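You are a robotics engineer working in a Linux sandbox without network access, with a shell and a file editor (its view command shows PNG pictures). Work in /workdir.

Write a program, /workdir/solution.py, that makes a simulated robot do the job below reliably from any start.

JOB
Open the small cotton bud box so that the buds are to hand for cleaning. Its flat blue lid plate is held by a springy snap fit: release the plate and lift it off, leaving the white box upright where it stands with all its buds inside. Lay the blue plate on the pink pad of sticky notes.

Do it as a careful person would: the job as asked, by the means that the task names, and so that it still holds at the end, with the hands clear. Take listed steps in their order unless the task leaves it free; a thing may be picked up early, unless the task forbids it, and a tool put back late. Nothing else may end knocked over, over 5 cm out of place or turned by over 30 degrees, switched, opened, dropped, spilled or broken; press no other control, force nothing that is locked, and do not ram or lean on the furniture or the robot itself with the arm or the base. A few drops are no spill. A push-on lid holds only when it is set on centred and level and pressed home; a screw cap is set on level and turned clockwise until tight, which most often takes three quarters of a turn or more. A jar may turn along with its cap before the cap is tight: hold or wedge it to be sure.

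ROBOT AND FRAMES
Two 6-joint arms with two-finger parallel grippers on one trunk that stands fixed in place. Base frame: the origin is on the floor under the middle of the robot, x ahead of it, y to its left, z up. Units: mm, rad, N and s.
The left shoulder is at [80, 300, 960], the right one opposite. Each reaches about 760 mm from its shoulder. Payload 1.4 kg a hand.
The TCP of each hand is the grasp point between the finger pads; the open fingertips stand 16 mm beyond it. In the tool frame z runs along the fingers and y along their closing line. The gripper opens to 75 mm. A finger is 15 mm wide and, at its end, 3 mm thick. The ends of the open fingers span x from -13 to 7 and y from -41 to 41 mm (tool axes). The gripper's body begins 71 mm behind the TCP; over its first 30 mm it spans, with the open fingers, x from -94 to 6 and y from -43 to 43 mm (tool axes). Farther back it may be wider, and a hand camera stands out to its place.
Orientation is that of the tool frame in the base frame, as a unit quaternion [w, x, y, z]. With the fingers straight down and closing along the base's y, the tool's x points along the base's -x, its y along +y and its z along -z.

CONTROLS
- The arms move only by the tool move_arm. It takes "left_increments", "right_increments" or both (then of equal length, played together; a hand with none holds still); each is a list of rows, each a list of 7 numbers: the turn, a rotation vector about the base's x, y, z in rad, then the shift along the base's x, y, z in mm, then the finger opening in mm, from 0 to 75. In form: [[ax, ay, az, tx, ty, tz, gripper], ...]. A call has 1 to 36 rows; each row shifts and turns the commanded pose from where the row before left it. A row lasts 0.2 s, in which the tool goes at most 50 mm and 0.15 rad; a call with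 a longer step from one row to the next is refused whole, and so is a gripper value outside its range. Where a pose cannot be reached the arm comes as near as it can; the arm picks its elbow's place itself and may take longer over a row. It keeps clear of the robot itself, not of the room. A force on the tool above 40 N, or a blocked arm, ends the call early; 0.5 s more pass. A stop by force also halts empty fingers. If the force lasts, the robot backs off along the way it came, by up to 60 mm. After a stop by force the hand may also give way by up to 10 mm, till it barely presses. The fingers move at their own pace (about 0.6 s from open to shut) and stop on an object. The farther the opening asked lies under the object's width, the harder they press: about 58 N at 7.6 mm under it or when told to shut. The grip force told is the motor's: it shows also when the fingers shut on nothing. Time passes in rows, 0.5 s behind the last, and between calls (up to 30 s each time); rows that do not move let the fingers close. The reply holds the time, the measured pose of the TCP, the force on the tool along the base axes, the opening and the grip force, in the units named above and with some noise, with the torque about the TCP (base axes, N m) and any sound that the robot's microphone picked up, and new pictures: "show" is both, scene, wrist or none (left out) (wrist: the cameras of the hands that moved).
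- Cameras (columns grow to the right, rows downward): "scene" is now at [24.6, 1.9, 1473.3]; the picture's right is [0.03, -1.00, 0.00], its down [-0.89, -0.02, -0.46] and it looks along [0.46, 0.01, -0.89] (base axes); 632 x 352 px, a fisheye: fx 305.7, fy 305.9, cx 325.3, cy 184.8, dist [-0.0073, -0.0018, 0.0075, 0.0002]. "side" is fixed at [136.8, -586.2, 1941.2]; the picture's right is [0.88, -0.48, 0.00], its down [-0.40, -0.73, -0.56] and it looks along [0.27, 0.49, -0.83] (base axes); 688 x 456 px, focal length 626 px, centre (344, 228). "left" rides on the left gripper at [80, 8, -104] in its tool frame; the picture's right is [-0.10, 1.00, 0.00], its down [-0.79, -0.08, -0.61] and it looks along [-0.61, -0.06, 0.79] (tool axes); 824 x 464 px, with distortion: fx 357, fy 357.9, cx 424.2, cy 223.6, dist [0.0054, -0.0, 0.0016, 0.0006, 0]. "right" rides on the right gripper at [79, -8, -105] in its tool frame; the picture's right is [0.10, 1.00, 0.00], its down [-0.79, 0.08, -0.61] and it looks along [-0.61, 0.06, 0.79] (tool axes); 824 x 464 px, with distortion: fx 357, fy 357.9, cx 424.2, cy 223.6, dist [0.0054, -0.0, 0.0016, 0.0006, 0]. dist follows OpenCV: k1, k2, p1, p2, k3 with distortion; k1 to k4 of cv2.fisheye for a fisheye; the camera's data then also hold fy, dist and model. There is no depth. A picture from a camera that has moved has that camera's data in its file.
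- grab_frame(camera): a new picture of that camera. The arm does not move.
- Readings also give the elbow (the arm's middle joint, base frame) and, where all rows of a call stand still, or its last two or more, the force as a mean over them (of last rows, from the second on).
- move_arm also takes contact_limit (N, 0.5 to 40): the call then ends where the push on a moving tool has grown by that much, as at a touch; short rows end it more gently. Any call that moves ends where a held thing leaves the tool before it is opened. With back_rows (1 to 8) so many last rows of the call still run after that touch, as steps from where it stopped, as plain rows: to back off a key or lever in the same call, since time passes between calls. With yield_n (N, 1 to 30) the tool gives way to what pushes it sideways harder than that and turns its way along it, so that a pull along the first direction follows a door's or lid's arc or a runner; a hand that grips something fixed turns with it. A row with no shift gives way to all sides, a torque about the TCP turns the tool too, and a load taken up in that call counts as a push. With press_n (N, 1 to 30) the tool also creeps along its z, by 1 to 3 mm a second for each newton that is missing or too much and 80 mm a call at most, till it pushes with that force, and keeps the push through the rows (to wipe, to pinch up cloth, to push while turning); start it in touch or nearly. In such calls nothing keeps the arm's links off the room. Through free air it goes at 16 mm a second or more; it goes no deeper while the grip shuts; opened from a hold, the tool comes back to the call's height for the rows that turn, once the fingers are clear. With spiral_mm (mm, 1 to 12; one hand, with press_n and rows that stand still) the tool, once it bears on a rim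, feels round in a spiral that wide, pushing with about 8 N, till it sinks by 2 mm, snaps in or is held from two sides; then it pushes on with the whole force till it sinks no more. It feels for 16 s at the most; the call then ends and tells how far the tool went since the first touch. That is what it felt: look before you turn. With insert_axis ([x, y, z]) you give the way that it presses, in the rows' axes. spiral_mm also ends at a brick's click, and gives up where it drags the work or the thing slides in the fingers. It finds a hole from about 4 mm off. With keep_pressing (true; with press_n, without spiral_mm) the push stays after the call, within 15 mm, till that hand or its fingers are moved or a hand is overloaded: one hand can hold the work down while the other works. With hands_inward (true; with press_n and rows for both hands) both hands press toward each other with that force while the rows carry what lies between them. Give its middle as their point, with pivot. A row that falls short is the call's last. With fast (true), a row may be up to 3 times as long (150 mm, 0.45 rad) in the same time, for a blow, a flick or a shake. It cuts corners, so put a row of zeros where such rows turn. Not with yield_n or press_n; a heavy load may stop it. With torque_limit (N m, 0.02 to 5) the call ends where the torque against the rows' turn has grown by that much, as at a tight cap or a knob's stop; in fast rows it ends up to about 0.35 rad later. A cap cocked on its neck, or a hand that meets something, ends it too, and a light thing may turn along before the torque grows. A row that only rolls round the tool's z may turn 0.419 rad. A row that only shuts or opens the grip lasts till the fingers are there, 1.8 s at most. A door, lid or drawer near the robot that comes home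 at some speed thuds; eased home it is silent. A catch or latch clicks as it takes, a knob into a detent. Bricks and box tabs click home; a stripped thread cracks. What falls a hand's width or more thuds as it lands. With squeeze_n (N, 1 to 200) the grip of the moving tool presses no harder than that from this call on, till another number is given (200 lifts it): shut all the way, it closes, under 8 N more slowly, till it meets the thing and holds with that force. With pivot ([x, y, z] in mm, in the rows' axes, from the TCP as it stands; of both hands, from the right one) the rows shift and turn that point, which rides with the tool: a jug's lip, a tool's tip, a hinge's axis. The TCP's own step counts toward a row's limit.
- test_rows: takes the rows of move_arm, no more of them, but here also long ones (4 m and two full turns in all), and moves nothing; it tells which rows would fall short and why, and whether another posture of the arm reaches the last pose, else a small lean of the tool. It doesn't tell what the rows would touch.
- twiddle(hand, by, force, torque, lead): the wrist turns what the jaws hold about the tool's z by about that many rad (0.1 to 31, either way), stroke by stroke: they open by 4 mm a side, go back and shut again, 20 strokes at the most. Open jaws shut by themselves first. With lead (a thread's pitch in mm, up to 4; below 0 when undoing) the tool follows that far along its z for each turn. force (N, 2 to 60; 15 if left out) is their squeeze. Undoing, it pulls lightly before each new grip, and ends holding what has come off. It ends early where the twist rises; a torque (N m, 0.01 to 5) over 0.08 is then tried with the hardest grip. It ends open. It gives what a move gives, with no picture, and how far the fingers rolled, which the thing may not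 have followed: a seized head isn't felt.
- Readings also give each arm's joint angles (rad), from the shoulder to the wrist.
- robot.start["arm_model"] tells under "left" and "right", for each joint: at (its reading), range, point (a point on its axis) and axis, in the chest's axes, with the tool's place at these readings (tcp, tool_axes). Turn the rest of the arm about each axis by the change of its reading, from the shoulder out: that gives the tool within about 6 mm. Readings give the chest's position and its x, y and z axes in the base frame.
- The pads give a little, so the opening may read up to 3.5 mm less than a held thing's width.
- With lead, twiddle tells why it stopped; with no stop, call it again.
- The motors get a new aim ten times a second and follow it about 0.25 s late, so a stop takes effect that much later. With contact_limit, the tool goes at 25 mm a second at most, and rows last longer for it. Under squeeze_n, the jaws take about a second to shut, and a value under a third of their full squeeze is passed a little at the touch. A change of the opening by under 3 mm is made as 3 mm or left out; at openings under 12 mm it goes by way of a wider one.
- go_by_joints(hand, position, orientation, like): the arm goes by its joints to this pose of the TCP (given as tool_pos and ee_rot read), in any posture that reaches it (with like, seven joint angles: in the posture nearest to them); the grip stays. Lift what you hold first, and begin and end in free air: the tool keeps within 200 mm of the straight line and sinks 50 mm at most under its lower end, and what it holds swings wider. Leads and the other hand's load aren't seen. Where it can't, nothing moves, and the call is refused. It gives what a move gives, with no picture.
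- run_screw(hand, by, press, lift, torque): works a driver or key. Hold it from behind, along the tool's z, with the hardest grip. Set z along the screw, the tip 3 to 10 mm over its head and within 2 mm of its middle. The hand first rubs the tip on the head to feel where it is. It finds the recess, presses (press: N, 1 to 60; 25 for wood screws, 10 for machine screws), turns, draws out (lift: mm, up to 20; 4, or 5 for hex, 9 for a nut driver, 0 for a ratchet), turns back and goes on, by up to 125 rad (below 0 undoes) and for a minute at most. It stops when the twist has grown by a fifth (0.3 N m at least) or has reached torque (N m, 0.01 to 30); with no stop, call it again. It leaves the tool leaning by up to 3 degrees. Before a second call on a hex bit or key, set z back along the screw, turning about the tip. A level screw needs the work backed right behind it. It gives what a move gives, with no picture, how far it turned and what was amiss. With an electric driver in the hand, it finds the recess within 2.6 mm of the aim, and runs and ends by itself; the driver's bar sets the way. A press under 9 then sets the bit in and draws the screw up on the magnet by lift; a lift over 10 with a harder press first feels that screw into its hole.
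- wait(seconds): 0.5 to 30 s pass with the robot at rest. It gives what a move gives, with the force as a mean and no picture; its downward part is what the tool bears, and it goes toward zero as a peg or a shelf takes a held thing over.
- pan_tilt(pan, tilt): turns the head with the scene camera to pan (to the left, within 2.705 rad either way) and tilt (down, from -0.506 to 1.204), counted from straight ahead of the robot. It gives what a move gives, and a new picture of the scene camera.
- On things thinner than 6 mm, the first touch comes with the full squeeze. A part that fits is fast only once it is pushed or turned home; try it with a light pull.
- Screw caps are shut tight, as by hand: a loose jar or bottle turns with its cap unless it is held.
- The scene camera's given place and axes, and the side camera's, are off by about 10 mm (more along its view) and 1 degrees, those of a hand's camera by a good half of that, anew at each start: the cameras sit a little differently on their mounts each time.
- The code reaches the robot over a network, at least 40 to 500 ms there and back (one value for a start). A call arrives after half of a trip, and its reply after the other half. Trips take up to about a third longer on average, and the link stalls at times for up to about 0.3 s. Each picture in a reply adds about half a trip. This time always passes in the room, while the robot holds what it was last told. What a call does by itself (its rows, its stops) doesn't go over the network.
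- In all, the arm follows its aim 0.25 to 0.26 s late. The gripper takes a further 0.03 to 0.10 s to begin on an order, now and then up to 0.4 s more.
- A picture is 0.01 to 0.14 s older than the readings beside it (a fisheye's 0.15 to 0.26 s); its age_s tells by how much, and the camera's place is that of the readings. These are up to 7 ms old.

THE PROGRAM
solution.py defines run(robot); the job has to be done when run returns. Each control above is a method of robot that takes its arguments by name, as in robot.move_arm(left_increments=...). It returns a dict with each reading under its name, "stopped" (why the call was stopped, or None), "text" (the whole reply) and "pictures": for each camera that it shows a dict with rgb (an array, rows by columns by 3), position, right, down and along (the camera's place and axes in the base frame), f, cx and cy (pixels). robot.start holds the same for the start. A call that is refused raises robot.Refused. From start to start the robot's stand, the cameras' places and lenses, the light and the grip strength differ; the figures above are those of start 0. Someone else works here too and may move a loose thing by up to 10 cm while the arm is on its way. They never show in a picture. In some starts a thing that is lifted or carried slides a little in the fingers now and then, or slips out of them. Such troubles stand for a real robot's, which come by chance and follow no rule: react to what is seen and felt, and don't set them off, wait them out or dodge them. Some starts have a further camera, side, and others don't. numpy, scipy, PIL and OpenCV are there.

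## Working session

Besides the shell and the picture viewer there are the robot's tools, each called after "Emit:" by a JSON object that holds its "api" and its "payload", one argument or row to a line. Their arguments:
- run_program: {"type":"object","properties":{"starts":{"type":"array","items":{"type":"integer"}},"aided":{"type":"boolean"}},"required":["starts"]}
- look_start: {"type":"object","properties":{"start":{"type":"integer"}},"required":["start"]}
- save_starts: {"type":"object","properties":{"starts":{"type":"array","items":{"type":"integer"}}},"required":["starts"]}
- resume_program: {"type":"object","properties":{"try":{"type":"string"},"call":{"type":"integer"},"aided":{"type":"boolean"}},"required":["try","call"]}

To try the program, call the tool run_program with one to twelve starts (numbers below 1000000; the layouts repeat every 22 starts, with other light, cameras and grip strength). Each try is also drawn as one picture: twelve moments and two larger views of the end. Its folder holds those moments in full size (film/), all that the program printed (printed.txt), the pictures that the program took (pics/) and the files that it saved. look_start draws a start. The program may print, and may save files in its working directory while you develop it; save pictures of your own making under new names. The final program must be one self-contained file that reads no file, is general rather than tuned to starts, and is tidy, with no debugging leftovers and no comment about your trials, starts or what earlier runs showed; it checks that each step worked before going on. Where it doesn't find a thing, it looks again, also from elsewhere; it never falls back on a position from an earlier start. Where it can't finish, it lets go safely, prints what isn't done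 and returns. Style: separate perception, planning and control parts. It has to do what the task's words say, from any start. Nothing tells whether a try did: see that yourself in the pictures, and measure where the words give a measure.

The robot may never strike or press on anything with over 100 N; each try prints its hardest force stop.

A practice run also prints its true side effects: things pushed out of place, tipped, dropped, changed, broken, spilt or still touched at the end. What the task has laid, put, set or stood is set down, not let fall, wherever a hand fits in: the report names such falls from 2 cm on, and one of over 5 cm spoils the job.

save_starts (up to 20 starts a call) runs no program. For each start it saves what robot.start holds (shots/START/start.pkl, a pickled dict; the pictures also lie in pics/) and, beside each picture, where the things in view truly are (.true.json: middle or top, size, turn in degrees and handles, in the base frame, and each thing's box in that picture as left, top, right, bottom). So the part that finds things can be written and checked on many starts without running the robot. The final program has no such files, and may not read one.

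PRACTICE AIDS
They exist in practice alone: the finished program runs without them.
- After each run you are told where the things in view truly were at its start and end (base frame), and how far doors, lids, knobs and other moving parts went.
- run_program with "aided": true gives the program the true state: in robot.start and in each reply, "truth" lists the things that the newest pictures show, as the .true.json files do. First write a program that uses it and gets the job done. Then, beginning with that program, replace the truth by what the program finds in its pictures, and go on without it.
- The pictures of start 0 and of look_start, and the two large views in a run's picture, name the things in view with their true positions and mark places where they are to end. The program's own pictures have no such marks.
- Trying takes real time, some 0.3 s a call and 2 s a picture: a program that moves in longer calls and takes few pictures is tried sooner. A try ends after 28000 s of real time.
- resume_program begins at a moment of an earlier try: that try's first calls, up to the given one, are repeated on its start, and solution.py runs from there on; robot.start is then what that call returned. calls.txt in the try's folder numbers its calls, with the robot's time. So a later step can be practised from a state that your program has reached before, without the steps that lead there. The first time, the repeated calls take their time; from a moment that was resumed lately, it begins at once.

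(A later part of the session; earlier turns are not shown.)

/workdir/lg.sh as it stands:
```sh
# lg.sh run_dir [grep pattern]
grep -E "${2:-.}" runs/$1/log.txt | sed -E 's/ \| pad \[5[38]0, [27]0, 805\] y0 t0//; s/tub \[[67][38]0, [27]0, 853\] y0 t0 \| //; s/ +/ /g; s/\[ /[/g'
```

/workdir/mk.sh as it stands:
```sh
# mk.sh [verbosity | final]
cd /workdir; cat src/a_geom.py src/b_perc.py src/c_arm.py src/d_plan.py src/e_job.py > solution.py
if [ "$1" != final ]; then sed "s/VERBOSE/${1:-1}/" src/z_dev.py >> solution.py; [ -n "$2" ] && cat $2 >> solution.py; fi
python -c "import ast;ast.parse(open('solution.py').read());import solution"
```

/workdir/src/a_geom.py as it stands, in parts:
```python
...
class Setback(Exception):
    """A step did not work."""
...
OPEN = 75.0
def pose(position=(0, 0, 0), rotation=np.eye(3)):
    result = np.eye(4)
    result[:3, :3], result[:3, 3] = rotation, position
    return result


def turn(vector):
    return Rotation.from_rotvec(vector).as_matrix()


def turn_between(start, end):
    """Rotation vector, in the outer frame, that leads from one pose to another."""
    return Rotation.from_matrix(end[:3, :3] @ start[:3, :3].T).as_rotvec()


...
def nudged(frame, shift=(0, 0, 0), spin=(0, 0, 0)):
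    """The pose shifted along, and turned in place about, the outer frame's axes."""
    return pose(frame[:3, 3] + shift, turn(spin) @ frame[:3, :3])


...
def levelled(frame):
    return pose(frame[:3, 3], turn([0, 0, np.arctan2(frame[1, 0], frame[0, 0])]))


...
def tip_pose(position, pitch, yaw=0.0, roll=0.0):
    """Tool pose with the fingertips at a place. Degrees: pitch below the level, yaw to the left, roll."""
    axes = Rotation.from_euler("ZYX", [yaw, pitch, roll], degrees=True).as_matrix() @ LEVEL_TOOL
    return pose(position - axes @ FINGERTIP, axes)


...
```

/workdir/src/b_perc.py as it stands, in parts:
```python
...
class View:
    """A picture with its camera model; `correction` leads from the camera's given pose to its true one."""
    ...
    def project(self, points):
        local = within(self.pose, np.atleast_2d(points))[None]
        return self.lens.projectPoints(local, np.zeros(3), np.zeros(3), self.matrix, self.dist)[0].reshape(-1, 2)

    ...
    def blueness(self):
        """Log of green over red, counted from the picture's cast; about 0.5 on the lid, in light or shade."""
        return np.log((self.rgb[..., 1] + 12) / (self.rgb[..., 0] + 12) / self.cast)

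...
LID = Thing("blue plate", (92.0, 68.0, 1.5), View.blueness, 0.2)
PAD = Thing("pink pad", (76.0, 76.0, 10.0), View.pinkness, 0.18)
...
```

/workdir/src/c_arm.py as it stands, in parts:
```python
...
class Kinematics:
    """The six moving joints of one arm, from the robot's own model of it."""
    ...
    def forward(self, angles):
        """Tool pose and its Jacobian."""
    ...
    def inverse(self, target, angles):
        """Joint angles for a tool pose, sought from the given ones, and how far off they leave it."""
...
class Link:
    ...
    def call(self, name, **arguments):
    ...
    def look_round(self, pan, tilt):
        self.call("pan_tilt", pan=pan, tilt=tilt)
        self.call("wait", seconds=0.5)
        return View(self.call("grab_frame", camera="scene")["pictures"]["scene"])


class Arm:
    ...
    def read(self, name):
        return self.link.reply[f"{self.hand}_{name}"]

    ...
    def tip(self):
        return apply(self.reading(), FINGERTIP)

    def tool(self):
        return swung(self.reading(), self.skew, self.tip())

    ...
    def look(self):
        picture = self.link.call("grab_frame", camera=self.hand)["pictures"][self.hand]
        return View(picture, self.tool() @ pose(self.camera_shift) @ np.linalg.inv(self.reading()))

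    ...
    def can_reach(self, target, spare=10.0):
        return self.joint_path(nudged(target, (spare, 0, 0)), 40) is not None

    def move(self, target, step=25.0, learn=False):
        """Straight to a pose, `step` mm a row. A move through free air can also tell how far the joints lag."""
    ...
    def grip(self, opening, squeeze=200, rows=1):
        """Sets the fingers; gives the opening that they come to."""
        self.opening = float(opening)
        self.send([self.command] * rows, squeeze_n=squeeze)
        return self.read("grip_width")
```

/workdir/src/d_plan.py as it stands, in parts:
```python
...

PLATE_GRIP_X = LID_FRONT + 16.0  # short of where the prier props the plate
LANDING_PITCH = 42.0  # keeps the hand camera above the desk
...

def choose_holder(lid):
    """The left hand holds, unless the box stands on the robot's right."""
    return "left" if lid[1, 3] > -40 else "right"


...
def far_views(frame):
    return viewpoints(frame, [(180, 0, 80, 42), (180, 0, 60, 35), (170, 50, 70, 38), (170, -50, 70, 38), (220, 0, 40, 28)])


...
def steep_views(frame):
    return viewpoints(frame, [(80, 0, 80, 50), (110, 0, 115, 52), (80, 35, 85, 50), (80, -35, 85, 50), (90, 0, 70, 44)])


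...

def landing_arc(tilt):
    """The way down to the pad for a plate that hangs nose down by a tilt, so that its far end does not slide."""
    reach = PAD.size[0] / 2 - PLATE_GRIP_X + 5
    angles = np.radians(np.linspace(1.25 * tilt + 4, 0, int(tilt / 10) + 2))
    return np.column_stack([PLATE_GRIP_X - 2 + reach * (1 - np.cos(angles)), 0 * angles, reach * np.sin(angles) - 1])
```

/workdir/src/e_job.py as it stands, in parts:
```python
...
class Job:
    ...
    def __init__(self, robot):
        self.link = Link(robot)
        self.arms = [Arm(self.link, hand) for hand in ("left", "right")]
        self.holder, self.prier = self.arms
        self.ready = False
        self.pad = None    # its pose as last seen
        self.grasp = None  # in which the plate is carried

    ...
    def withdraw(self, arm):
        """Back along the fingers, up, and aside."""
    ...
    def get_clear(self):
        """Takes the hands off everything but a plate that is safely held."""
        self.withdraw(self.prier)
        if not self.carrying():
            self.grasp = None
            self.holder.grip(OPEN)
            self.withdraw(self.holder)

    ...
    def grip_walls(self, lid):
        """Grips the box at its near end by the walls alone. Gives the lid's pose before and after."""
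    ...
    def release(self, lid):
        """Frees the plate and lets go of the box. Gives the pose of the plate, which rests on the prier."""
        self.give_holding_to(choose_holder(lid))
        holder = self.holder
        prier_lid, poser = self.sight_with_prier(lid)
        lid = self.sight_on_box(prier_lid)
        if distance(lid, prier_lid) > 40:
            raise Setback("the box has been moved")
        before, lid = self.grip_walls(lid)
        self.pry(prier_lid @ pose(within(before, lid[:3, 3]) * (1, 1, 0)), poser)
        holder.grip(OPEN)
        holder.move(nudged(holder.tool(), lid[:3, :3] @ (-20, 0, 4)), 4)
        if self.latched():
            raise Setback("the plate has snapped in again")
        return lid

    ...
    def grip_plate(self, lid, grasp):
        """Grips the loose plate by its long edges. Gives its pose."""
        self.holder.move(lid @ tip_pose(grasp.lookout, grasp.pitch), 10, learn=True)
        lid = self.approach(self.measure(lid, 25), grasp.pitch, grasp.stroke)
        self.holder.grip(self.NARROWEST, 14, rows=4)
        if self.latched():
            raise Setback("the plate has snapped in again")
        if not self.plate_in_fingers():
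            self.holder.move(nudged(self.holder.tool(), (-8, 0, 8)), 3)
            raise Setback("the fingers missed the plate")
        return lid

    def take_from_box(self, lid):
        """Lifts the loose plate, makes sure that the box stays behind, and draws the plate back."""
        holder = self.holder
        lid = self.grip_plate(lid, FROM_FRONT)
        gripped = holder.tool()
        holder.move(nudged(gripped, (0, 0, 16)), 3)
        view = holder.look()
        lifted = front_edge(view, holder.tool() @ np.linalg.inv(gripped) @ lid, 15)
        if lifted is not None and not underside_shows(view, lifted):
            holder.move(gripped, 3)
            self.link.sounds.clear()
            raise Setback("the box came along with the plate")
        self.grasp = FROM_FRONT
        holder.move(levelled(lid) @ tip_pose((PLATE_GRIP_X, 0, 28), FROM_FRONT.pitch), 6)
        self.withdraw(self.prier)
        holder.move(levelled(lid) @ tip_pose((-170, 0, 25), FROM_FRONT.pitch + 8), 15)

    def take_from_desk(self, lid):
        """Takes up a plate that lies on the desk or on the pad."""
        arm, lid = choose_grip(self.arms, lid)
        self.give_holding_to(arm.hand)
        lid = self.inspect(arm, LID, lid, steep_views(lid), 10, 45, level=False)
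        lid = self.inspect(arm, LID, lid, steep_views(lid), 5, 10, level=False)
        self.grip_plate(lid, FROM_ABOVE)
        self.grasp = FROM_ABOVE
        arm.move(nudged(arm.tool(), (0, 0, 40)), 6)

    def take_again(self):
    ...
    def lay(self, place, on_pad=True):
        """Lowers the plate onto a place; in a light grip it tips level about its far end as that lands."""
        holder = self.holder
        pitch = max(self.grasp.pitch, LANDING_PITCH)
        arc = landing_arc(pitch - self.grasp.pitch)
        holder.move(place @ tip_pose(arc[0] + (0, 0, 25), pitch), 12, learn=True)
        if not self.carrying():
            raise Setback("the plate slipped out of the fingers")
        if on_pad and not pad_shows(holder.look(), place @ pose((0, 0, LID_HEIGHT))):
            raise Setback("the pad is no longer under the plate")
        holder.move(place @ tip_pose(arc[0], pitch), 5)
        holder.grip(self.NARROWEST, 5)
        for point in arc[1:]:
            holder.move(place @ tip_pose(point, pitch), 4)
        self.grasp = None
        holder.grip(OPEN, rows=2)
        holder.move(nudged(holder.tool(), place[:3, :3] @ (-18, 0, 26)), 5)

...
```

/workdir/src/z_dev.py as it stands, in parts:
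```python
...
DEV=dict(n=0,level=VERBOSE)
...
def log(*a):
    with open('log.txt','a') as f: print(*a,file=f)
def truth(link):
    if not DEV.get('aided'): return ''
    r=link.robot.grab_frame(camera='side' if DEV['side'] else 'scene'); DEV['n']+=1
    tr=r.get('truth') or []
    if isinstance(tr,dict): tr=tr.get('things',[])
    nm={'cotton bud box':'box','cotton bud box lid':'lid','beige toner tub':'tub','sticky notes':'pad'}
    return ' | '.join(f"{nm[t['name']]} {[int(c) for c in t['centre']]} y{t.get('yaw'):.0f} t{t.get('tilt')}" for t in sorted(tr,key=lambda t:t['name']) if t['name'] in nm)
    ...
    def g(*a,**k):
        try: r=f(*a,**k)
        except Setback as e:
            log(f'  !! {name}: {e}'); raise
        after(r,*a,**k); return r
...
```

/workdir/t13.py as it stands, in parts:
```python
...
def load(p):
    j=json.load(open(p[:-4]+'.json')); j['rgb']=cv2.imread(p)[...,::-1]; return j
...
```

```bash
cd /workdir && cat > solution.py <<'E'
import numpy as np
def run(robot):
    def tr(r):
        t=r.get('truth') or []
        if isinstance(t,dict): t=t.get('things',[])
        return [(x['centre'],x.get('yaw'),x.get('tilt')) for x in t if x['name'] in('cotton bud box lid',)]
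    print(tr(robot.grab_frame(camera='side')))
    robot.move_arm(left_increments=[[0,0.06,0,10,0,8,75]]*10)
    print(tr(robot.grab_frame(camera='left')))
    robot.move_arm(left_increments=[[0,0.0,-0.05,2,-2,0,75]]*10)
    print(tr(robot.grab_frame(camera='left')))
    for pan,tilt in ((0,1.2),(0.8,1.2),(-0.8,1.2)):
        robot.pan_tilt(pan=pan,tilt=tilt); robot.wait(seconds=0.5); print(tr(robot.grab_frame(camera='scene')))
E
```

```text
(no output)
```

Emit:
{"api": "resume_program", "payload": {
  "try": "033_start6",
  "call": 85,
  "aided": true
}}

```text
start 6: the program ran to its end; ended at 128 s after 14 calls; force stops 0; side effects: none; picture: runs/039_start6/film.png
truly, at the start (base frame, mm): cotton bud box middle [680.0, 70.0, 921.0], turned 0.0 degrees; black USB plug middle [543.0, 243.0, 804.0], turned -59.0 degrees; black USB lead middle [568.0, 411.0, 802.0]; sticky notes middle [530.0, 70.0, 805.0], turned 0.0 degrees; second white USB plug middle [644.0, 489.0, 804.0], turned -23.0 degrees; inspection lamp switch middle [530.0, 590.0, 822.0], turned to 0.0 degrees (shut 0.0, open 14.0); white USB lead middle [524.0, 605.0, 809.0]; inspection lamp middle [600.0, 623.0, 955.0], turned 20.0 degrees; toner tub lid middle [680.0, 70.0, 907.0], turned 0.0 degrees; cotton bud box lid middle [680.0, 70.0, 932.0], turned 0.0 degrees; beige toner tub middle [680.0, 70.0, 853.0], turned 0.0 degrees; second black USB plug middle [786.0, 334.0, 804.0], turned -42.0 degrees; dark grey laptop middle [564.0, 280.0, 521.0], turned -90.0 degrees; black laptop lid middle [568.0, 242.0, 510.0], turned to -0.0 degrees (shut 0.0, open 135.0); black laptop middle [568.0, 242.0, 497.0], turned -91.0 degrees
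truly, at the end (base frame, mm): cotton bud box middle [682.0, 69.0, 921.0], turned 1.0 degrees; toner tub lid middle [680.0, 69.0, 907.0], turned 0.0 degrees; beige toner tub middle [680.0, 69.0, 853.0], turned 0.0 degrees; black USB plug middle [543.0, 243.0, 804.0], turned -59.0 degrees; cotton bud box lid middle [537.0, 68.0, 812.0], turned -154.0 degrees; sticky notes middle [530.0, 70.0, 805.0], turned 0.0 degrees; pen pot middle [860.0, 250.0, 849.0], turned 0.0 degrees; second black USB plug middle [786.0, 334.0, 804.0], turned -42.0 degrees; black USB lead middle [568.0, 411.0, 802.0]; second white USB plug middle [644.0, 489.0, 804.0], turned -23.0 degrees
truly, parts that move: inspection lamp switch turns from 0 (shut) to 14 (open) degrees: 0 at the start, 0 to 0 on the way, 0 at the end; black laptop lid turns from 0 (shut) to 135 (open) degrees: -0 at the start, -0 to -0 on the way, -0 at the end
[([537.0, 68.0, 812.0], -154.0, 180)]
[([537.0, 68.0, 812.0], -154.0, 180)]
[([537.0, 68.0, 812.0], -154.0, 180)]
[([537.0, 68.0, 812.0], -154.0, 180)]
[([537.0, 68.0, 812.0], -154.0, 180)]
[([537.0, 68.0, 812.0], -154.0, 180)]
```

```bash
cd /workdir && ls runs/039_start6/pics/*.png | tail -9; python - <<'E'
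import cv2,glob,numpy as np
fs=sorted(glob.glob('runs/039_start6/pics/*scene.png'))
a=cv2.imread(fs[-6] if len(fs)>6 else fs[0]); 
ims=[]
for f in [fs[-5],sorted(glob.glob('runs/033_start6/pics/*scene.png'))[-1]]:
    i=cv2.imread(f); ims.append(cv2.resize(i[20:200,230:410],None,fx=2.578,fy=2.578,interpolation=cv2.INTER_CUBIC)[:464])
l=sorted(glob.glob('runs/039_start6/pics/*left.png'))[-2]
ims.append(cv2.imread(l)[::-1,::-1][:,150:700])
m=np.hstack([cv2.resize(i,(i.shape[1],464)) for i in ims]); cv2.imwrite('m0.png',(255*(m/255.)**0.8).astype(np.uint8))
E
```

```text
runs/039_start6/pics/108_side.png
runs/039_start6/pics/110_left.png
runs/039_start6/pics/112_left.png
runs/039_start6/pics/113_scene.png
runs/039_start6/pics/115_scene.png
runs/039_start6/pics/116_scene.png
runs/039_start6/pics/118_scene.png
runs/039_start6/pics/119_scene.png
runs/039_start6/pics/121_scene.png
```

View /workdir/m0.png

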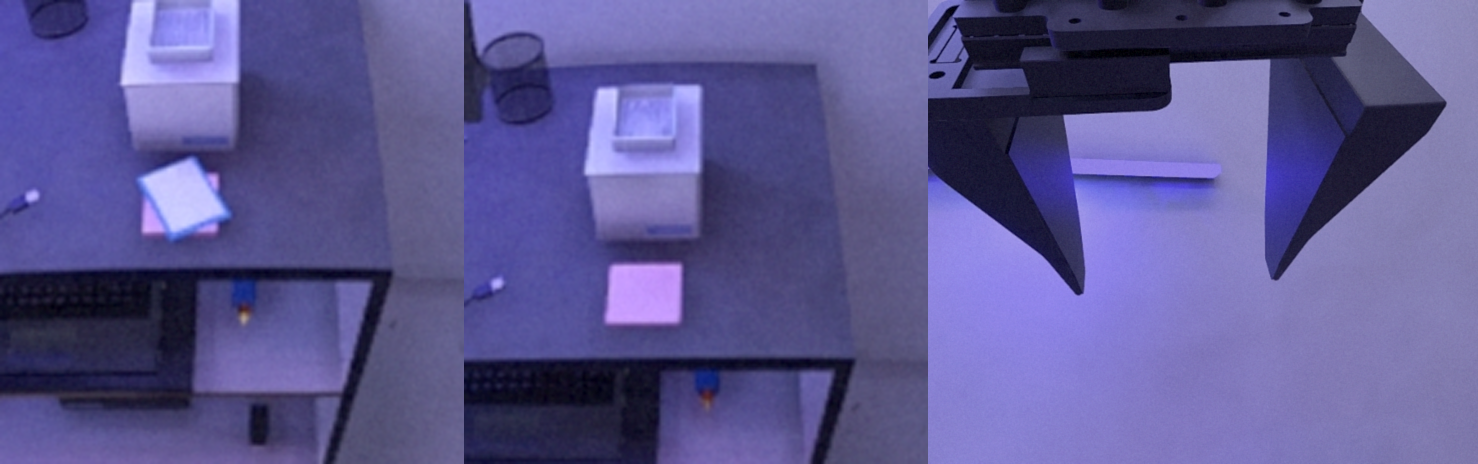

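```bash
cd /workdir && sh mk.sh 1 && cat t13.py | head -20; cat > t23.py <<'E'
from t13 import *
ims=[]
for f in sys.argv[1:]:
    v=View(load(f)); b=v.blueness()
    c=v.project([[540,50,810]])[0].astype(int); r=50 if 'scene' in f else 130
    sl=np.s_[max(c[1]-r,0):c[1]+r,max(c[0]-r,0):c[0]+r]
    a=np.uint8(v.rgb[sl][...,::-1]); m=np.uint8(np.clip(cv2.GaussianBlur(b,(0,0),0.8)[sl]/0.4,0,1)*255); m=cv2.applyColorMap(m,cv2.COLORMAP_JET)
    ims.append(np.vstack([cv2.resize(x,(300,300),interpolation=cv2.INTER_NEAREST) for x in (a,m)]))
cv2.imwrite('m0.png',np.hstack(ims))
E
python t23.py runs/039_start6/pics/115_scene.png $(ls runs/037_start8/pics/*scene.png | tail -1) $(ls runs/034_start6/pics/*scene.png | tail -1) $(ls runs/038_start8/pics/*scene.png | tail -1)
```

```text
import sys,json,pickle,glob
for f in 'a_geom b_perc'.split(): exec(open(f'src/{f}.py').read())
np.set_printoptions(precision=1,suppress=True,linewidth=170)
def load(p):
    j=json.load(open(p[:-4]+'.json')); j['rgb']=cv2.imread(p)[...,::-1]; return j
def edges(run):
    views=[v for v in pickle.load(open(f'runs/{run}/views.pkl','rb')) if v[1]=='edge']
    files=sorted(glob.glob(f'runs/{run}/pics/*left.png'))
    if run=='028_start0': return [(f'runs/{run}/pics/{k:03d}_left.png',v[2],v[3],v[0]) for k,v in zip((30,34,36,42,45,49,51,91,94,98,100,106),views)]
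    return [(files[v[4]] if len(v)>4 else files[4+i],v[2],v[3],v[0]) for i,v in enumerate(views)]
if __name__=='__main__':
  rows=[]
  for p in sys.argv[1:]:
    v=View(load(p)); b=v.blueness()
    pix=max(patches(b,0.25,100),key=lambda q:np.ptp(q[:,0])*(np.ptp(q[:,1])<80))
    x0,x1=int(pix[:,0].min()),int(pix[:,0].max()); yl=int(np.median(pix[pix[:,0]<x0+15,1])); yr=int(np.median(pix[pix[:,0]>x1-15,1]))
    print(p,x0,x1,yl,yr,'cast',v.cast)
    ims=[]
    for x,y in((x0,yl),(x1,yr)):
        c=v.rgb[y-16:y+16,x-22:x+22]; bb=b[y-16:y+16,x-22:x+22]
```

View /workdir/m0.png

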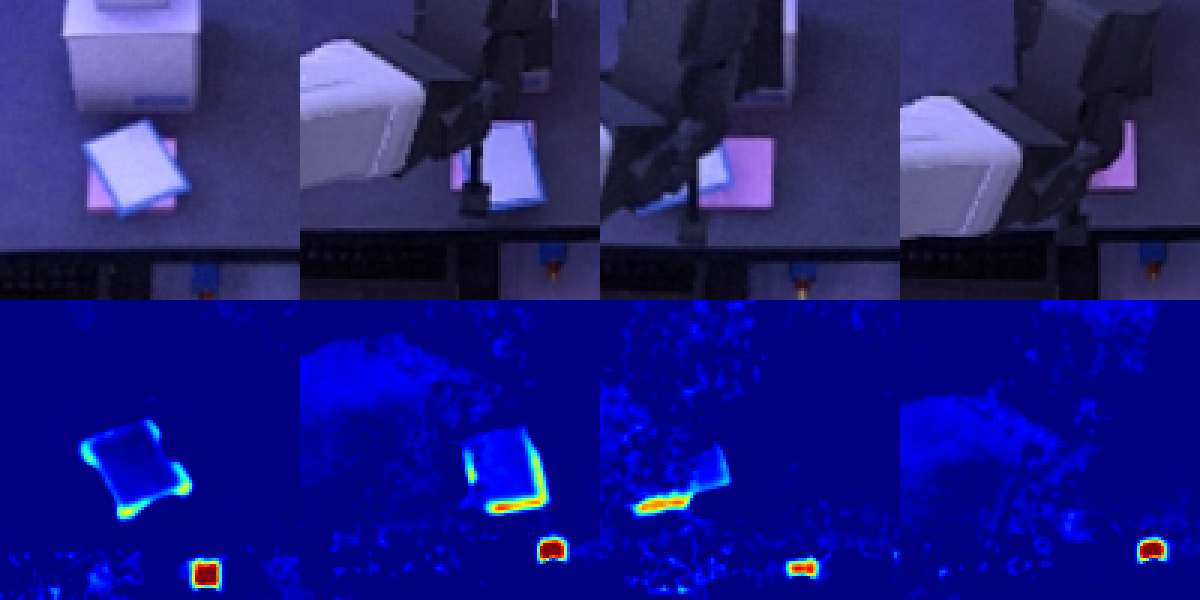

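```bash
cd /workdir && cp -r src old/src_033 && python - <<'E'
s=open('src/d_plan.py').read()
old=s[s.index("PLATE_GRIP_X = "):s.index("def choose_holder")]
new='''LIGHT_SQUEEZE, FIRM_SQUEEZE, PIVOT_SQUEEZE = 14, 45, 5  # N
LANDING_PITCH = 42.0  # keeps the hand camera above the desk

# A grasp of the plate by its long edges: the hand's pitch, where it first looks from, and its stroke.
# The one from the front stays short of where the prier props the plate.
Grasp = namedtuple("Grasp", "pitch lookout stroke")
FROM_FRONT = Grasp(16.0, (-66, 0, 26), [(-61, 0, 22), (-41, 0, 2), (-29, 0, -10)])
FROM_ABOVE = Grasp(46.0, (-45, 0, 45), [(-35, 0, 38), (-20, 0, 11), (-10, 0, -7)])


'''
s=s.replace(old,new)
old=s[s.index("def landing_arc"):]
new='''def landing_arc(grasp, pitch):
    """The way down to the pad, on which the plate's lower end does not slide while it tips level."""
    x, tilt = grasp.stroke[-1][0], pitch - grasp.pitch
    reach = PAD.size[0] / 2 - x + 5
    angles = np.radians(np.linspace(1.25 * tilt + 4, 0, int(tilt / 10) + 2))
    return np.column_stack([x - 2 + reach * (1 - np.cos(angles)), 0 * angles, reach * np.sin(angles) - 1])
'''
s=s.replace(old,new)
open('src/d_plan.py','w').write(s)
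s=open('src/e_job.py').read()
s=s.replace("self.holder.grip(self.NARROWEST, 14, rows=4)","self.holder.grip(self.NARROWEST, LIGHT_SQUEEZE, rows=4)")
s=s.replace("holder.grip(self.NARROWEST, 5)","holder.grip(self.NARROWEST, PIVOT_SQUEEZE)")
s=s.replace("landing_arc(pitch - self.grasp.pitch)","landing_arc(self.grasp, pitch)")
s=s.replace('''        holder.move(levelled(lid) @ tip_pose((PLATE_GRIP_X, 0, 28), FROM_FRONT.pitch), 6)
        self.withdraw(self.prier)
        holder.move(levelled(lid) @ tip_pose((-170, 0, 25), FROM_FRONT.pitch + 8), 15)
''','''        holder.grip(self.NARROWEST, FIRM_SQUEEZE)
        carried = levelled(lid) @ tip_pose(np.add(FROM_FRONT.stroke[-1], (0, 0, 18)), FROM_FRONT.pitch - 3)
        holder.move(carried, 6)
        self.withdraw(self.prier)
        holder.move(nudged(carried, (-130, 0, 0)), 15)
''')
s=s.replace('''        self.grasp = FROM_ABOVE
''','''        self.grasp = FROM_ABOVE
        arm.grip(self.NARROWEST, FIRM_SQUEEZE)
''')
s=s.replace("        before, lid = self.grip_walls(lid)\n","        self.box = lid\n        before, lid = self.grip_walls(lid)\n")
s=s.replace("        self.pad = None    # its pose as last seen\n","        self.box = None    # the pose of its lid when shut\n        self.pad = None    # its pose as last seen\n")
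open('src/e_job.py','w').write(s)
E
cat > src/x_drop.py <<'E'


# ======== drop test (development only)
import random, json
ATTEMPTS=16; DROPS=5
def true_lid(job):
    for cam in (['side'] if DEV['side'] else [])+['scene']:
        r=job.link.robot.grab_frame(camera=cam); DEV['n']+=1; tr=r.get('truth') or []
        if isinstance(tr,dict): tr=tr.get('things',[])
        for t in tr:
            if t['name']=='cotton bud box lid': return t
def drop(job):
    h=job.holder; DEV['drops']=DEV.get('drops',0)+1
    rnd=random.Random(int(job.link.reply['time_s']*100)); u=rnd.uniform(40,125); g=job.grasp; end=np.array(g.stroke[-1],float)
    at=lambda back,up,p: levelled(job.box)@tip_pose(end+(-back,0,up),p)
    p=g.pitch-3
    while not h.can_reach(at(u,22,p),0): p-=4
    if g is not FROM_FRONT: h.move(nudged(h.tool(),(-20,0,30))); h.move(at(150,30,p))
    h.move(at(u,22,p),15); h.grip(OPEN); job.grasp=None
    job.link.call('wait',seconds=2); job.get_clear(); t=true_lid(job)
    log(f"DROP {DEV['drops']} back {u:.0f} noseup {g.pitch-p:.0f} ->",t and ((np.array(t['centre'])-job.box[:3,3]*(1,1,0)).round(),t['yaw'],t['tilt']))
    data=DEV.setdefault('data',[])
    for v in steep_views(job.pad)[1:2]+far_views(job.box)[:1]:
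        if h.can_reach(v,0):
            h.move(v); view=h.look(); data.append(dict(truth=t,hand=h.hand,i=DEV['looks'][h.hand]-1,pose=view.pose,pad=job.pad,box=job.box,drop=DEV['drops']))
    pickle.dump(data,open('drops.pkl','wb'))
    raise Setback('dropped on purpose')
_find=Job.find_pad
def find_pad(job):
    if DEV.get('drops',0)<DROPS: drop(job)
    _find(job)
Job.find_pad=find_pad
if USE_TRUTH:=True:
    _survey=Job.survey
    def survey(job,thing):
        if thing is not LID or not DEV.get('drops'): return _survey(job,thing)
        job.link.look_round(0,0.85); t=true_lid(job)
        if t is None: raise SystemExit
        return pose(t['centre'],turn([0,0,np.radians((t['yaw']+90)%180-90)]))
    Job.survey=survey
_att=Job.attempt
def attempt(job):
    before=DEV.get('drops',0)
    try: _att(job)
    except Setback as e:
        DEV['fails']=0 if DEV.get('drops',0)>before else DEV.get('fails',0)+1
        log('SETBACK',e)
        if DEV['fails']>=3: raise SystemExit
        raise
Job.attempt=attempt
_run=run
def print(*a,file=None,_p=print):
    if file: _p(*a,file=file)
def run(robot):
    try: _run(robot)
    except SystemExit: pass
E
sh mk.sh 1 src/x_drop.py
```

```text
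(no output)
```

Emit:
{"api": "run_program", "payload": {
  "starts": [9],
  "aided": true
}}

```text
start 9: the program ran to its end; ended at 128 s after 103 calls; force stops 0; side effects: cotton bud box/cap on the floor; picture: runs/040_start9/film.png
truly, at the start (base frame, mm): cotton bud box middle [680.0, 70.0, 921.0], turned 0.0 degrees; black USB plug middle [543.0, 243.0, 804.0], turned -59.0 degrees; black USB lead middle [568.0, 411.0, 802.0]; sticky notes middle [530.0, 70.0, 805.0], turned 0.0 degrees; second white USB plug middle [644.0, 489.0, 804.0], turned -23.0 degrees; white USB lead middle [524.0, 605.0, 809.0]; toner tub lid middle [680.0, 70.0, 907.0], turned 0.0 degrees; inspection lamp middle [600.0, 623.0, 955.0], turned 20.0 degrees; cotton bud box lid middle [680.0, 70.0, 932.0], turned 0.0 degrees; beige toner tub middle [680.0, 70.0, 853.0], turned 0.0 degrees; second black USB plug middle [786.0, 334.0, 804.0], turned -42.0 degrees; dark grey laptop middle [564.0, 280.0, 521.0], turned -90.0 degrees; black laptop lid middle [568.0, 242.0, 510.0], turned to -0.0 degrees (shut 0.0, open 135.0); black laptop middle [568.0, 242.0, 497.0], turned -91.0 degrees
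truly, at the end (base frame, mm): cotton bud box middle [682.0, 73.0, 921.0], turned 1.0 degrees; toner tub lid middle [680.0, 70.0, 907.0], turned 0.0 degrees; black USB plug middle [543.0, 243.0, 804.0], turned -59.0 degrees; beige toner tub middle [680.0, 70.0, 853.0], turned 0.0 degrees; sticky notes middle [530.0, 70.0, 805.0], turned 0.0 degrees; black USB lead middle [568.0, 411.0, 802.0]; second black USB plug middle [786.0, 334.0, 804.0], turned -42.0 degrees; pen pot middle [860.0, 250.0, 849.0], turned 0.0 degrees; second white USB plug middle [644.0, 489.0, 804.0], turned -23.0 degrees; inspection lamp middle [600.0, 623.0, 955.0], turned 20.0 degrees
truly, parts that move: black laptop lid turns from 0 (shut) to 135 (open) degrees: -0 at the start, -0 to -0 on the way, -0 at the end
```

```bash
cd /workdir && sh lg.sh 040_start9 | sed -n '/== release/,$p' | cut -c1-170 | head -42
```

```text
== release #52 t65 tub [680, 69, 853] y0 t0 | box [681, 73, 921] y0 t0 | lid [682, 74, 937] y1 t9
 edge #55 t67 moved [1.2 4.3 4.9] roll -8.2 tip [-66.9 -5.6 19.2] [16. 2.4 8. ]
 edge #58 t72 moved [0.8 0.1 1. ] roll -8.5 tip [-42.9 0.1 -0.4] [16.1 0.4 0.5]
 slide [14. -1.1 -9.5] -> [659.4 73.5 932.4]
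 grip left 58.0 -> 67.7 g9.1 #60 t76 tip [659.7 73.7 932.7] 
 edge #62 t78 moved [0.1 -0.9 0.4] roll -7.9 tip [-27.7 -0.5 -8.4] [15.8 0. -0.3]
 underside True 0.19
 grip left 58.0 -> 67.2 g41.2 #63 t80 tip [658.9 73.3 945.7] 
== withdraw #67 t89 
 !! take_from_box: the left arm was stopped (stopped in row 6 (left hand): the held thing left the tool; the commanded pose is now the measured one)
SETBACK the left arm was stopped (stopped in row 6 (left hand): the held thing left the tool; the commanded pose is now the measured one)
== withdraw #68 t91 
 heard: thud
 grip left 75.0 -> 74.9 g0.1 #69 t92 tip [575.2 74.8 950.1] 
== withdraw #72 t98 
 spot blue plate None
 spot blue plate None
 spot blue plate None
 spot blue plate None
 spot blue plate None
SETBACK the head's camera does not find the blue plate
== withdraw #87 t112 
 grip left 75.0 -> 74.9 g0.0 #88 t114 tip [574.4 227.5 1071.5] 
== withdraw #88 t114 
 spot blue plate None
 spot blue plate None
 spot blue plate None
 spot blue plate None
 spot blue plate None
SETBACK the head's camera does not find the blue plate
```

```bash
cd /workdir && python -c "import mujoco" 2>&1 | tail -1; cat t21.py | head -20; cat > t24.py <<'E'
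import sys,pickle,glob
for f in 'a_geom b_perc c_arm'.split(): exec(open(f'src/{f}.py').read())
st=pickle.load(open(sorted(glob.glob('shots/*/start.pkl'))[0],'rb'))
K={h:Kinematics(st,h) for h in('left','right')}
print(np.degrees(K['left'].low).round(),np.degrees(K['left'].high).round())
def ok(h,T):
    k=K[h]; s=1 if h=='left' else -1
    q=np.array(st[h+'_joint angles'])[k.used]; q,_=k.inverse(tip_pose((500,200*s,900),50),q)
    A=k.forward(q)[0]; sh=T[:3,3]-A[:3,3]; sp=turn_between(A,T)
    for p in np.linspace(0,1,5)[1:]: q,e=k.inverse(nudged(A,p*sh,p*sp),q)
    return e<1
for pitch in (42,):
  print('pitch',pitch,'yaw ranges, left arm')
  for x in (480,540,600,660,720,780):
    row=[]
    for y in (-80,20,120,220,320):
        ys=[w for w in range(-135,136,15) if ok('left',tip_pose((x,y,805),pitch,w))]
        row.append(f'{min(ys):4d}..{max(ys):4d}({len(ys):2d})' if ys else ' '*14)
    print(x,' | '.join(row))
E
time python t24.py
```

```text
import pickle,solution as S,numpy as np
from solution import *
st=pickle.load(open('shots/0/start.pkl','rb'))
for hand in('left','right'):
  K=Kinematics(st,hand); q0=np.array(st[hand+'_joint angles'])[K.used]; side=1 if hand=='left' else -1
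  def reach(T):
    q=q0; s=K.forward(q)[0]
    for W in (rest_poses(side)[0],rest_poses(side)[1][0],T):
        s=K.forward(q)[0]
        for p in np.linspace(0,1,8)[1:]: q,e=K.inverse(nudged(s,p*(W[:3,3]-s[:3,3]),p*turn_between(s,W)),q)
    return e<1
  for x,y in((680,70),(730,20),(680,20),(760,20)):
    print(hand,x,y,'box',[(r,[p for p in range(38,70,4) if reach(pose((x+10,y,937),turn([np.radians(r*side),0,0]))@tip_pose((-29,0,-6),p))][-1:]) for r in (0,-14)],
      'pad',[p for p in range(38,74,4) if reach(pose((x-140,y,814))@tip_pose((-29,0,-6),p))][-1:],'views',[int(reach(T)) for T in steep_views(pose((x-150,y,810)))],[int(reach(T)) for T in steep_views(pose((x,y,934)))])
[-148.  -88.    2.  -88.    2. -118.] [173. 118. 175.  88. 178. 118.]
pitch 42 yaw ranges, left arm
480 -105..  15( 9) | -120..  45(12) | -120..  60(13) | -105..  75(13) |  -90..  90(13)
540  -90..  15( 8) | -105..  30(10) | -105..  60(12) |  -90..  75(12) |  -90..  90(13)
600  -60..   0( 5) |  -75..  30( 8) |  -75..  45( 9) |  -75..  60(10) |  -75..  75(11)
660                |  -60..   0( 5) |  -60..  30( 7) |  -60..  45( 8) |  -45..  60( 8)
720                |                |  -30..   0( 3) |  -30..  15( 4) |  -30..  30( 5)
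780                |                |                |                |               
real	0m5.179s
user	0m5.291s
sys	0m0.036s
```

```bash
cd /workdir && cat > src/x_face.py <<'E'


def take_from_box(job, lid):
    h=job.holder
    def rep(tag): log(tag,h.tip(),h.read('grip_width'),h.read('grip_force'),truth(job.link))
    lid=job.grip_plate(lid,FROM_FRONT); end=np.array(FROM_FRONT.stroke[-1],float)
    h.move(nudged(h.tool(),(0,0,10)),3); job.withdraw(job.prier)
    B=pose((*lid[:2,3],job.box[2,3]),levelled(job.box)[:3,:3])
    h.move(B@tip_pose(end+(-24,0,12),16),5); h.move(B@tip_pose(end+(-24,0,2),16),3); h.grip(OPEN); rep('set')
    h.move(B@tip_pose((-110,0,5),10),8); h.grip(24); h.move(B@tip_pose((-100,0,3),2,0,-88),15); h.move(B@tip_pose((-54,0,2),2,0,-88),4); h.look(); rep('in')
    h.grip(0,40,rows=5); h.look(); rep('pinched')
    h.move(nudged(h.tool(),(0,0,20)),5); rep('lifted')
    try:
        for k in range(8): h.move(nudged(h.tool(),(-18,0,0)),10); rep('carry')
        for k in range(3): h.move(nudged(h.tool(),(0,30,0)),10); rep('carry')
    except Setback as e: log(e); rep('lost')
    raise SystemExit
Job.take_from_box=take_from_box
_run=run
def run(robot):
    try: _run(robot)
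    except SystemExit: pass
E
sh mk.sh 1 src/x_face.py
```

```text
(no output)
```

Emit:
{"api": "run_program", "payload": {
  "starts": [8,9],
  "aided": true
}}

```text
start 8: the program ran to its end; ended at 170 s after 107 calls; force stops 0; side effects: cotton bud box/cap is still touched; picture: runs/041_start8/film.png
truly, at the start (base frame, mm): cotton bud box middle [680.0, 20.0, 921.0], turned 0.0 degrees; black USB plug middle [543.0, 193.0, 804.0], turned -59.0 degrees; black USB lead middle [568.0, 361.0, 802.0]; inspection lamp switch middle [530.0, 540.0, 822.0], turned to 0.0 degrees (shut 0.0, open 14.0); second white USB plug middle [644.0, 439.0, 804.0], turned -23.0 degrees; white USB lead middle [524.0, 555.0, 809.0]; sticky notes middle [530.0, 20.0, 805.0], turned 0.0 degrees; inspection lamp middle [600.0, 573.0, 955.0], turned 20.0 degrees; second black USB plug middle [786.0, 284.0, 804.0], turned -42.0 degrees; toner tub lid middle [680.0, 20.0, 907.0], turned 0.0 degrees; cotton bud box lid middle [680.0, 20.0, 932.0], turned 0.0 degrees; beige toner tub middle [680.0, 20.0, 853.0], turned 0.0 degrees; dark grey laptop middle [564.0, 230.0, 521.0], turned -90.0 degrees; black laptop lid middle [568.0, 192.0, 510.0], turned to -0.0 degrees (shut 0.0, open 135.0); black laptop middle [568.0, 192.0, 497.0], turned -91.0 degrees
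truly, at the end (base frame, mm): cotton bud box middle [681.0, 21.0, 921.0], turned -2.0 degrees; cotton bud box lid middle [516.0, 104.0, 932.0], turned -1.0 degrees; sticky notes middle [530.0, 20.0, 805.0], turned 0.0 degrees; cotton bud middle [683.0, 43.0, 916.0], turned -2.0 degrees; cotton bud middle [681.0, 35.0, 916.0], turned -3.0 degrees; cotton bud middle [680.0, 26.0, 916.0], turned -3.0 degrees; toner tub lid middle [679.0, 20.0, 907.0], turned 0.0 degrees; cotton bud middle [681.0, 16.0, 916.0], turned -1.0 degrees; cotton bud middle [680.0, 8.0, 916.0], turned -3.0 degrees; beige toner tub middle [679.0, 20.0, 853.0], turned 0.0 degrees; black USB lead middle [568.0, 361.0, 802.0]; second black USB plug middle [786.0, 284.0, 804.0], turned -42.0 degrees; second white USB plug middle [644.0, 439.0, 804.0], turned -23.0 degrees; pen pot middle [860.0, 200.0, 849.0], turned 0.0 degrees; dark grey laptop middle [564.0, 230.0, 521.0], turned -90.0 degrees; black laptop lid middle [568.0, 192.0, 510.0], turned to -0.0 degrees (shut 0.0, open 135.0)
truly, parts that move: inspection lamp switch turns from 0 (shut) to 14 (open) degrees: 0 at the start, 0 to 0 on the way, 0 at the end; black laptop lid turns from 0 (shut) to 135 (open) degrees: -0 at the start, -0 to -0 on the way, -0 at the end

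start 9: the program ran to its end; ended at 123 s after 99 calls; force stops 0; side effects: cotton bud box/cap is still touched; picture: runs/041_start9/film.png
truly, at the start (base frame, mm): cotton bud box middle [680.0, 70.0, 921.0], turned 0.0 degrees; black USB plug middle [543.0, 243.0, 804.0], turned -59.0 degrees; black USB lead middle [568.0, 411.0, 802.0]; sticky notes middle [530.0, 70.0, 805.0], turned 0.0 degrees; second white USB plug middle [644.0, 489.0, 804.0], turned -23.0 degrees; white USB lead middle [524.0, 605.0, 809.0]; toner tub lid middle [680.0, 70.0, 907.0], turned 0.0 degrees; inspection lamp middle [600.0, 623.0, 955.0], turned 20.0 degrees; cotton bud box lid middle [680.0, 70.0, 932.0], turned 0.0 degrees; beige toner tub middle [680.0, 70.0, 853.0], turned 0.0 degrees; second black USB plug middle [786.0, 334.0, 804.0], turned -42.0 degrees; dark grey laptop middle [564.0, 280.0, 521.0], turned -90.0 degrees; black laptop lid middle [568.0, 242.0, 510.0], turned to -0.0 degrees (shut 0.0, open 135.0); black laptop middle [568.0, 242.0, 497.0], turned -91.0 degrees
truly, at the end (base frame, mm): cotton bud box middle [683.0, 72.0, 921.0], turned 1.0 degrees; cotton bud box lid middle [513.0, 160.0, 966.0], turned 5.0 degrees; sticky notes middle [530.0, 70.0, 805.0], turned 0.0 degrees; black USB plug middle [543.0, 243.0, 804.0], turned -59.0 degrees; cotton bud middle [682.0, 86.0, 916.0], turned 2.0 degrees; cotton bud middle [681.0, 76.0, 916.0], turned 0.0 degrees; toner tub lid middle [680.0, 70.0, 907.0], turned 0.0 degrees; cotton bud middle [684.0, 68.0, 916.0], turned 2.0 degrees; cotton bud middle [683.0, 59.0, 916.0], turned 1.0 degrees; cotton bud middle [682.0, 49.0, 916.0], turned 0.0 degrees; beige toner tub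 middle [680.0, 70.0, 853.0], turned 0.0 degrees; black USB lead middle [568.0, 411.0, 802.0]; second black USB plug middle [786.0, 334.0, 804.0], turned -42.0 degrees; second white USB plug middle [644.0, 489.0, 804.0], turned -23.0 degrees; pen pot middle [860.0, 250.0, 849.0], turned 0.0 degrees
truly, parts that move: black laptop lid turns from 0 (shut) to 135 (open) degrees: -0 at the start, -0 to -0 on the way, -0 at the end
```

```bash
cd /workdir && for s in 8 9; do sh lg.sh 041_start$s | sed -n '/^set/,$p' | cut -c1-170 | sed -E 's/tub \[[^|]*\| //' | head -42; done
```

```text
set [639.6 24.7 920.9] 74.8 0.0 box [682, 21, 921] y2 t0 | lid [661, 21, 933] y1 t3
 grip left 24 -> 23.6 g0.0 #76 t128 tip [579.6 26.1 934.7] 
in [638.5 25.6 926.7] 23.6 0.0 box [681, 22, 921] y0 t0 | lid [660, 22, 933] y-2 t3
 grip left 0 -> 4.2 g34.7 #81 t142 tip [638.9 25.1 927.2] 
pinched [638.9 25.1 927.2] 4.2 34.7 box [681, 21, 921] y-2 t0 | lid [661, 22, 934] y-2 t2
lifted [637.5 24.1 941.1] 4.2 34.8 box [681, 21, 921] y-2 t0 | lid [660, 23, 946] y-2 t3
carry [618.6 22.7 937.9] 4.2 34.3 box [681, 21, 921] y-2 t0 | lid [641, 22, 943] y-2 t3
carry [599.8 22.8 935.7] 4.2 34.7 box [681, 21, 921] y-2 t0 | lid [622, 22, 941] y-2 t3
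carry [582.2 20.7 933.9] 4.2 34.4 box [681, 21, 921] y-2 t0 | lid [605, 20, 939] y-2 t3
carry [564.4 18.4 932.1] 4.2 34.0 box [681, 21, 921] y-2 t0 | lid [586, 18, 938] y-1 t3
carry [546.2 16.9 930. ] 4.2 34.0 box [681, 21, 921] y-2 t0 | lid [569, 17, 936] y-1 t2
carry [528.4 16.9 927.4] 4.2 34.5 box [681, 21, 921] y-2 t0 | lid [551, 17, 933] y-1 t3
carry [509.9 16. 926.3] 4.2 34.3 box [681, 21, 921] y-2 t0 | lid [533, 16, 932] y-2 t2
carry [492. 14.5 925.6] 4.2 34.5 box [681, 21, 921] y-2 t0 | lid [515, 14, 931] y-2 t2
carry [492.5 44.9 924.7] 4.2 34.5 box [681, 21, 921] y-2 t0 | lid [514, 43, 931] y-1 t2
carry [494. 75.3 924.8] 4.2 35.0 box [681, 21, 921] y-2 t0 | lid [516, 74, 932] y-1 t2
carry [493.7 105.5 924.9] 4.2 34.3 box [681, 21, 921] y-2 t0 | lid [516, 104, 932] y-1 t2
set [637.7 72.7 928.3] 74.6 0.1 box [681, 72, 921] y2 t0 | lid [661, 75, 934] y2 t0
 grip left 24 -> 23.8 g0.0 #68 t91 tip [577.9 71.3 939.3] 
in [634.3 71.6 933.5] 23.8 0.0 box [681, 72, 921] y2 t0 | lid [661, 75, 934] y2 t0
 grip left 0 -> 4.3 g33.7 #73 t103 tip [635. 71.4 935.5] 
pinched [635. 71.4 935.5] 4.3 33.7 box [683, 72, 921] y1 t0 | lid [662, 74, 934] y1 t1
lifted [634.4 70.4 954.2] 4.3 33.9 box [683, 72, 921] y1 t0 | lid [662, 74, 952] y1 t2
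carry [615.8 69.6 953.8] 4.3 33.6 box [683, 72, 921] y1 t0 | lid [644, 75, 951] y2 t2
carry [597.5 69.3 954.4] 4.3 33.6 box [683, 72, 921] y1 t0 | lid [626, 75, 952] y2 t2
carry [579.4 68.9 955. ] 4.3 34.1 box [683, 72, 921] y1 t0 | lid [608, 75, 953] y3 t2
carry [560.9 67.9 955.9] 4.3 33.6 box [683, 72, 921] y1 t0 | lid [589, 74, 954] y3 t2
carry [542.4 67. 957.1] 4.3 34.0 box [683, 72, 921] y1 t0 | lid [571, 74, 956] y3 t1
carry [523.8 67.1 957.8] 4.3 34.2 box [683, 72, 921] y1 t0 | lid [552, 73, 956] y4 t1
carry [505.2 66.6 958.4] 4.3 34.1 box [683, 72, 921] y1 t0 | lid [533, 73, 957] y4 t2
carry [487.2 66.9 959.7] 4.3 33.8 box [683, 72, 921] y1 t0 | lid [515, 74, 958] y4 t1
carry [486.5 96.3 960.8] 4.3 33.5 box [683, 72, 921] y1 t0 | lid [513, 101, 960] y4 t1
carry [485.9 125.8 963.5] 4.3 33.2 box [683, 72, 921] y1 t0 | lid [513, 131, 963] y4 t1
carry [485.7 155.2 966.2] 4.3 34.2 box [683, 72, 921] y1 t0 | lid [513, 160, 966] y5 t1
```

```bash
cd /workdir && python - <<'E'
s=open('src/x_face.py').read()
a=s.index("    h.move(B@tip_pose((-110"); b=s.index("    h.move(nudged(h.tool(),(0,0,20))")
s=s[:a]+'''    h.move(B@tip_pose((-110,0,5),10),8); job.link.call('wait',seconds=15)
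    job.grip_plate(B@pose((-22,0,2)),FROM_FRONT); h.grip(58,45); rep('edges')
'''+s[b:]
open('src/x_edge.py','w').write(s)
E
sh mk.sh 1 src/x_edge.py
```

```text
(no output)
```

Emit:
{"api": "run_program", "payload": {
  "starts": [8,9],
  "aided": true
}}

```text
start 8: the program ran to its end; ended at 201 s after 119 calls; force stops 0; side effects: cotton bud box/cap is still touched; picture: runs/042_start8/film.png
truly, at the start (base frame, mm): cotton bud box middle [680.0, 20.0, 921.0], turned 0.0 degrees; black USB plug middle [543.0, 193.0, 804.0], turned -59.0 degrees; black USB lead middle [568.0, 361.0, 802.0]; inspection lamp switch middle [530.0, 540.0, 822.0], turned to 0.0 degrees (shut 0.0, open 14.0); second white USB plug middle [644.0, 439.0, 804.0], turned -23.0 degrees; white USB lead middle [524.0, 555.0, 809.0]; sticky notes middle [530.0, 20.0, 805.0], turned 0.0 degrees; inspection lamp middle [600.0, 573.0, 955.0], turned 20.0 degrees; second black USB plug middle [786.0, 284.0, 804.0], turned -42.0 degrees; toner tub lid middle [680.0, 20.0, 907.0], turned 0.0 degrees; cotton bud box lid middle [680.0, 20.0, 932.0], turned 0.0 degrees; beige toner tub middle [680.0, 20.0, 853.0], turned 0.0 degrees; dark grey laptop middle [564.0, 230.0, 521.0], turned -90.0 degrees; black laptop lid middle [568.0, 192.0, 510.0], turned to -0.0 degrees (shut 0.0, open 135.0); black laptop middle [568.0, 192.0, 497.0], turned -91.0 degrees
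truly, at the end (base frame, mm): cotton bud box middle [676.0, 21.0, 921.0], turned 3.0 degrees; cotton bud box lid middle [500.0, 109.0, 915.0], turned -1.0 degrees; sticky notes middle [530.0, 20.0, 805.0], turned 0.0 degrees; cotton bud middle [677.0, 44.0, 916.0], turned 4.0 degrees; cotton bud middle [676.0, 35.0, 916.0], turned 3.0 degrees; cotton bud middle [675.0, 25.0, 916.0], turned 2.0 degrees; cotton bud middle [678.0, 17.0, 916.0], turned 4.0 degrees; toner tub lid middle [679.0, 20.0, 907.0], turned 0.0 degrees; cotton bud middle [677.0, 8.0, 916.0], turned 3.0 degrees; beige toner tub middle [679.0, 20.0, 853.0], turned 0.0 degrees; black USB lead middle [568.0, 361.0, 802.0]; second black USB plug middle [786.0, 284.0, 804.0], turned -42.0 degrees; second white USB plug middle [644.0, 439.0, 804.0], turned -23.0 degrees; pen pot middle [860.0, 200.0, 849.0], turned 0.0 degrees; dark grey laptop middle [564.0, 230.0, 521.0], turned -90.0 degrees; black laptop lid middle [568.0, 192.0, 510.0], turned to -0.0 degrees (shut 0.0, open 135.0)
truly, parts that move: inspection lamp switch turns from 0 (shut) to 14 (open) degrees: 0 at the start, 0 to 0 on the way, 0 at the end; black laptop lid turns from 0 (shut) to 135 (open) degrees: -0 at the start, -0 to -0 on the way, -0 at the end

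start 9: the program ran to its end; ended at 145 s after 106 calls; force stops 0; side effects: cotton bud box/cap is still touched; picture: runs/042_start9/film.png
truly, at the start (base frame, mm): cotton bud box middle [680.0, 70.0, 921.0], turned 0.0 degrees; black USB plug middle [543.0, 243.0, 804.0], turned -59.0 degrees; black USB lead middle [568.0, 411.0, 802.0]; sticky notes middle [530.0, 70.0, 805.0], turned 0.0 degrees; second white USB plug middle [644.0, 489.0, 804.0], turned -23.0 degrees; white USB lead middle [524.0, 605.0, 809.0]; toner tub lid middle [680.0, 70.0, 907.0], turned 0.0 degrees; inspection lamp middle [600.0, 623.0, 955.0], turned 20.0 degrees; cotton bud box lid middle [680.0, 70.0, 932.0], turned 0.0 degrees; beige toner tub middle [680.0, 70.0, 853.0], turned 0.0 degrees; second black USB plug middle [786.0, 334.0, 804.0], turned -42.0 degrees; dark grey laptop middle [564.0, 280.0, 521.0], turned -90.0 degrees; black laptop lid middle [568.0, 242.0, 510.0], turned to -0.0 degrees (shut 0.0, open 135.0); black laptop middle [568.0, 242.0, 497.0], turned -91.0 degrees
truly, at the end (base frame, mm): cotton bud box middle [683.0, 78.0, 921.0], turned 3.0 degrees; cotton bud box lid middle [523.0, 154.0, 975.0], turned 1.0 degrees; sticky notes middle [530.0, 70.0, 805.0], turned 0.0 degrees; black USB plug middle [543.0, 243.0, 804.0], turned -59.0 degrees; cotton bud middle [682.0, 91.0, 916.0], turned 3.0 degrees; cotton bud middle [681.0, 82.0, 916.0], turned 2.0 degrees; cotton bud middle [683.0, 73.0, 916.0], turned 4.0 degrees; toner tub lid middle [680.0, 70.0, 907.0], turned 0.0 degrees; cotton bud middle [683.0, 64.0, 916.0], turned 3.0 degrees; cotton bud middle [682.0, 55.0, 916.0], turned 2.0 degrees; beige toner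 tub middle [680.0, 70.0, 853.0], turned 0.0 degrees; black USB lead middle [568.0, 411.0, 802.0]; second black USB plug middle [786.0, 334.0, 804.0], turned -42.0 degrees; second white USB plug middle [644.0, 489.0, 804.0], turned -23.0 degrees; pen pot middle [860.0, 250.0, 849.0], turned 0.0 degrees
truly, parts that move: black laptop lid turns from 0 (shut) to 135 (open) degrees: -0 at the start, -0 to -0 on the way, -0 at the end
```

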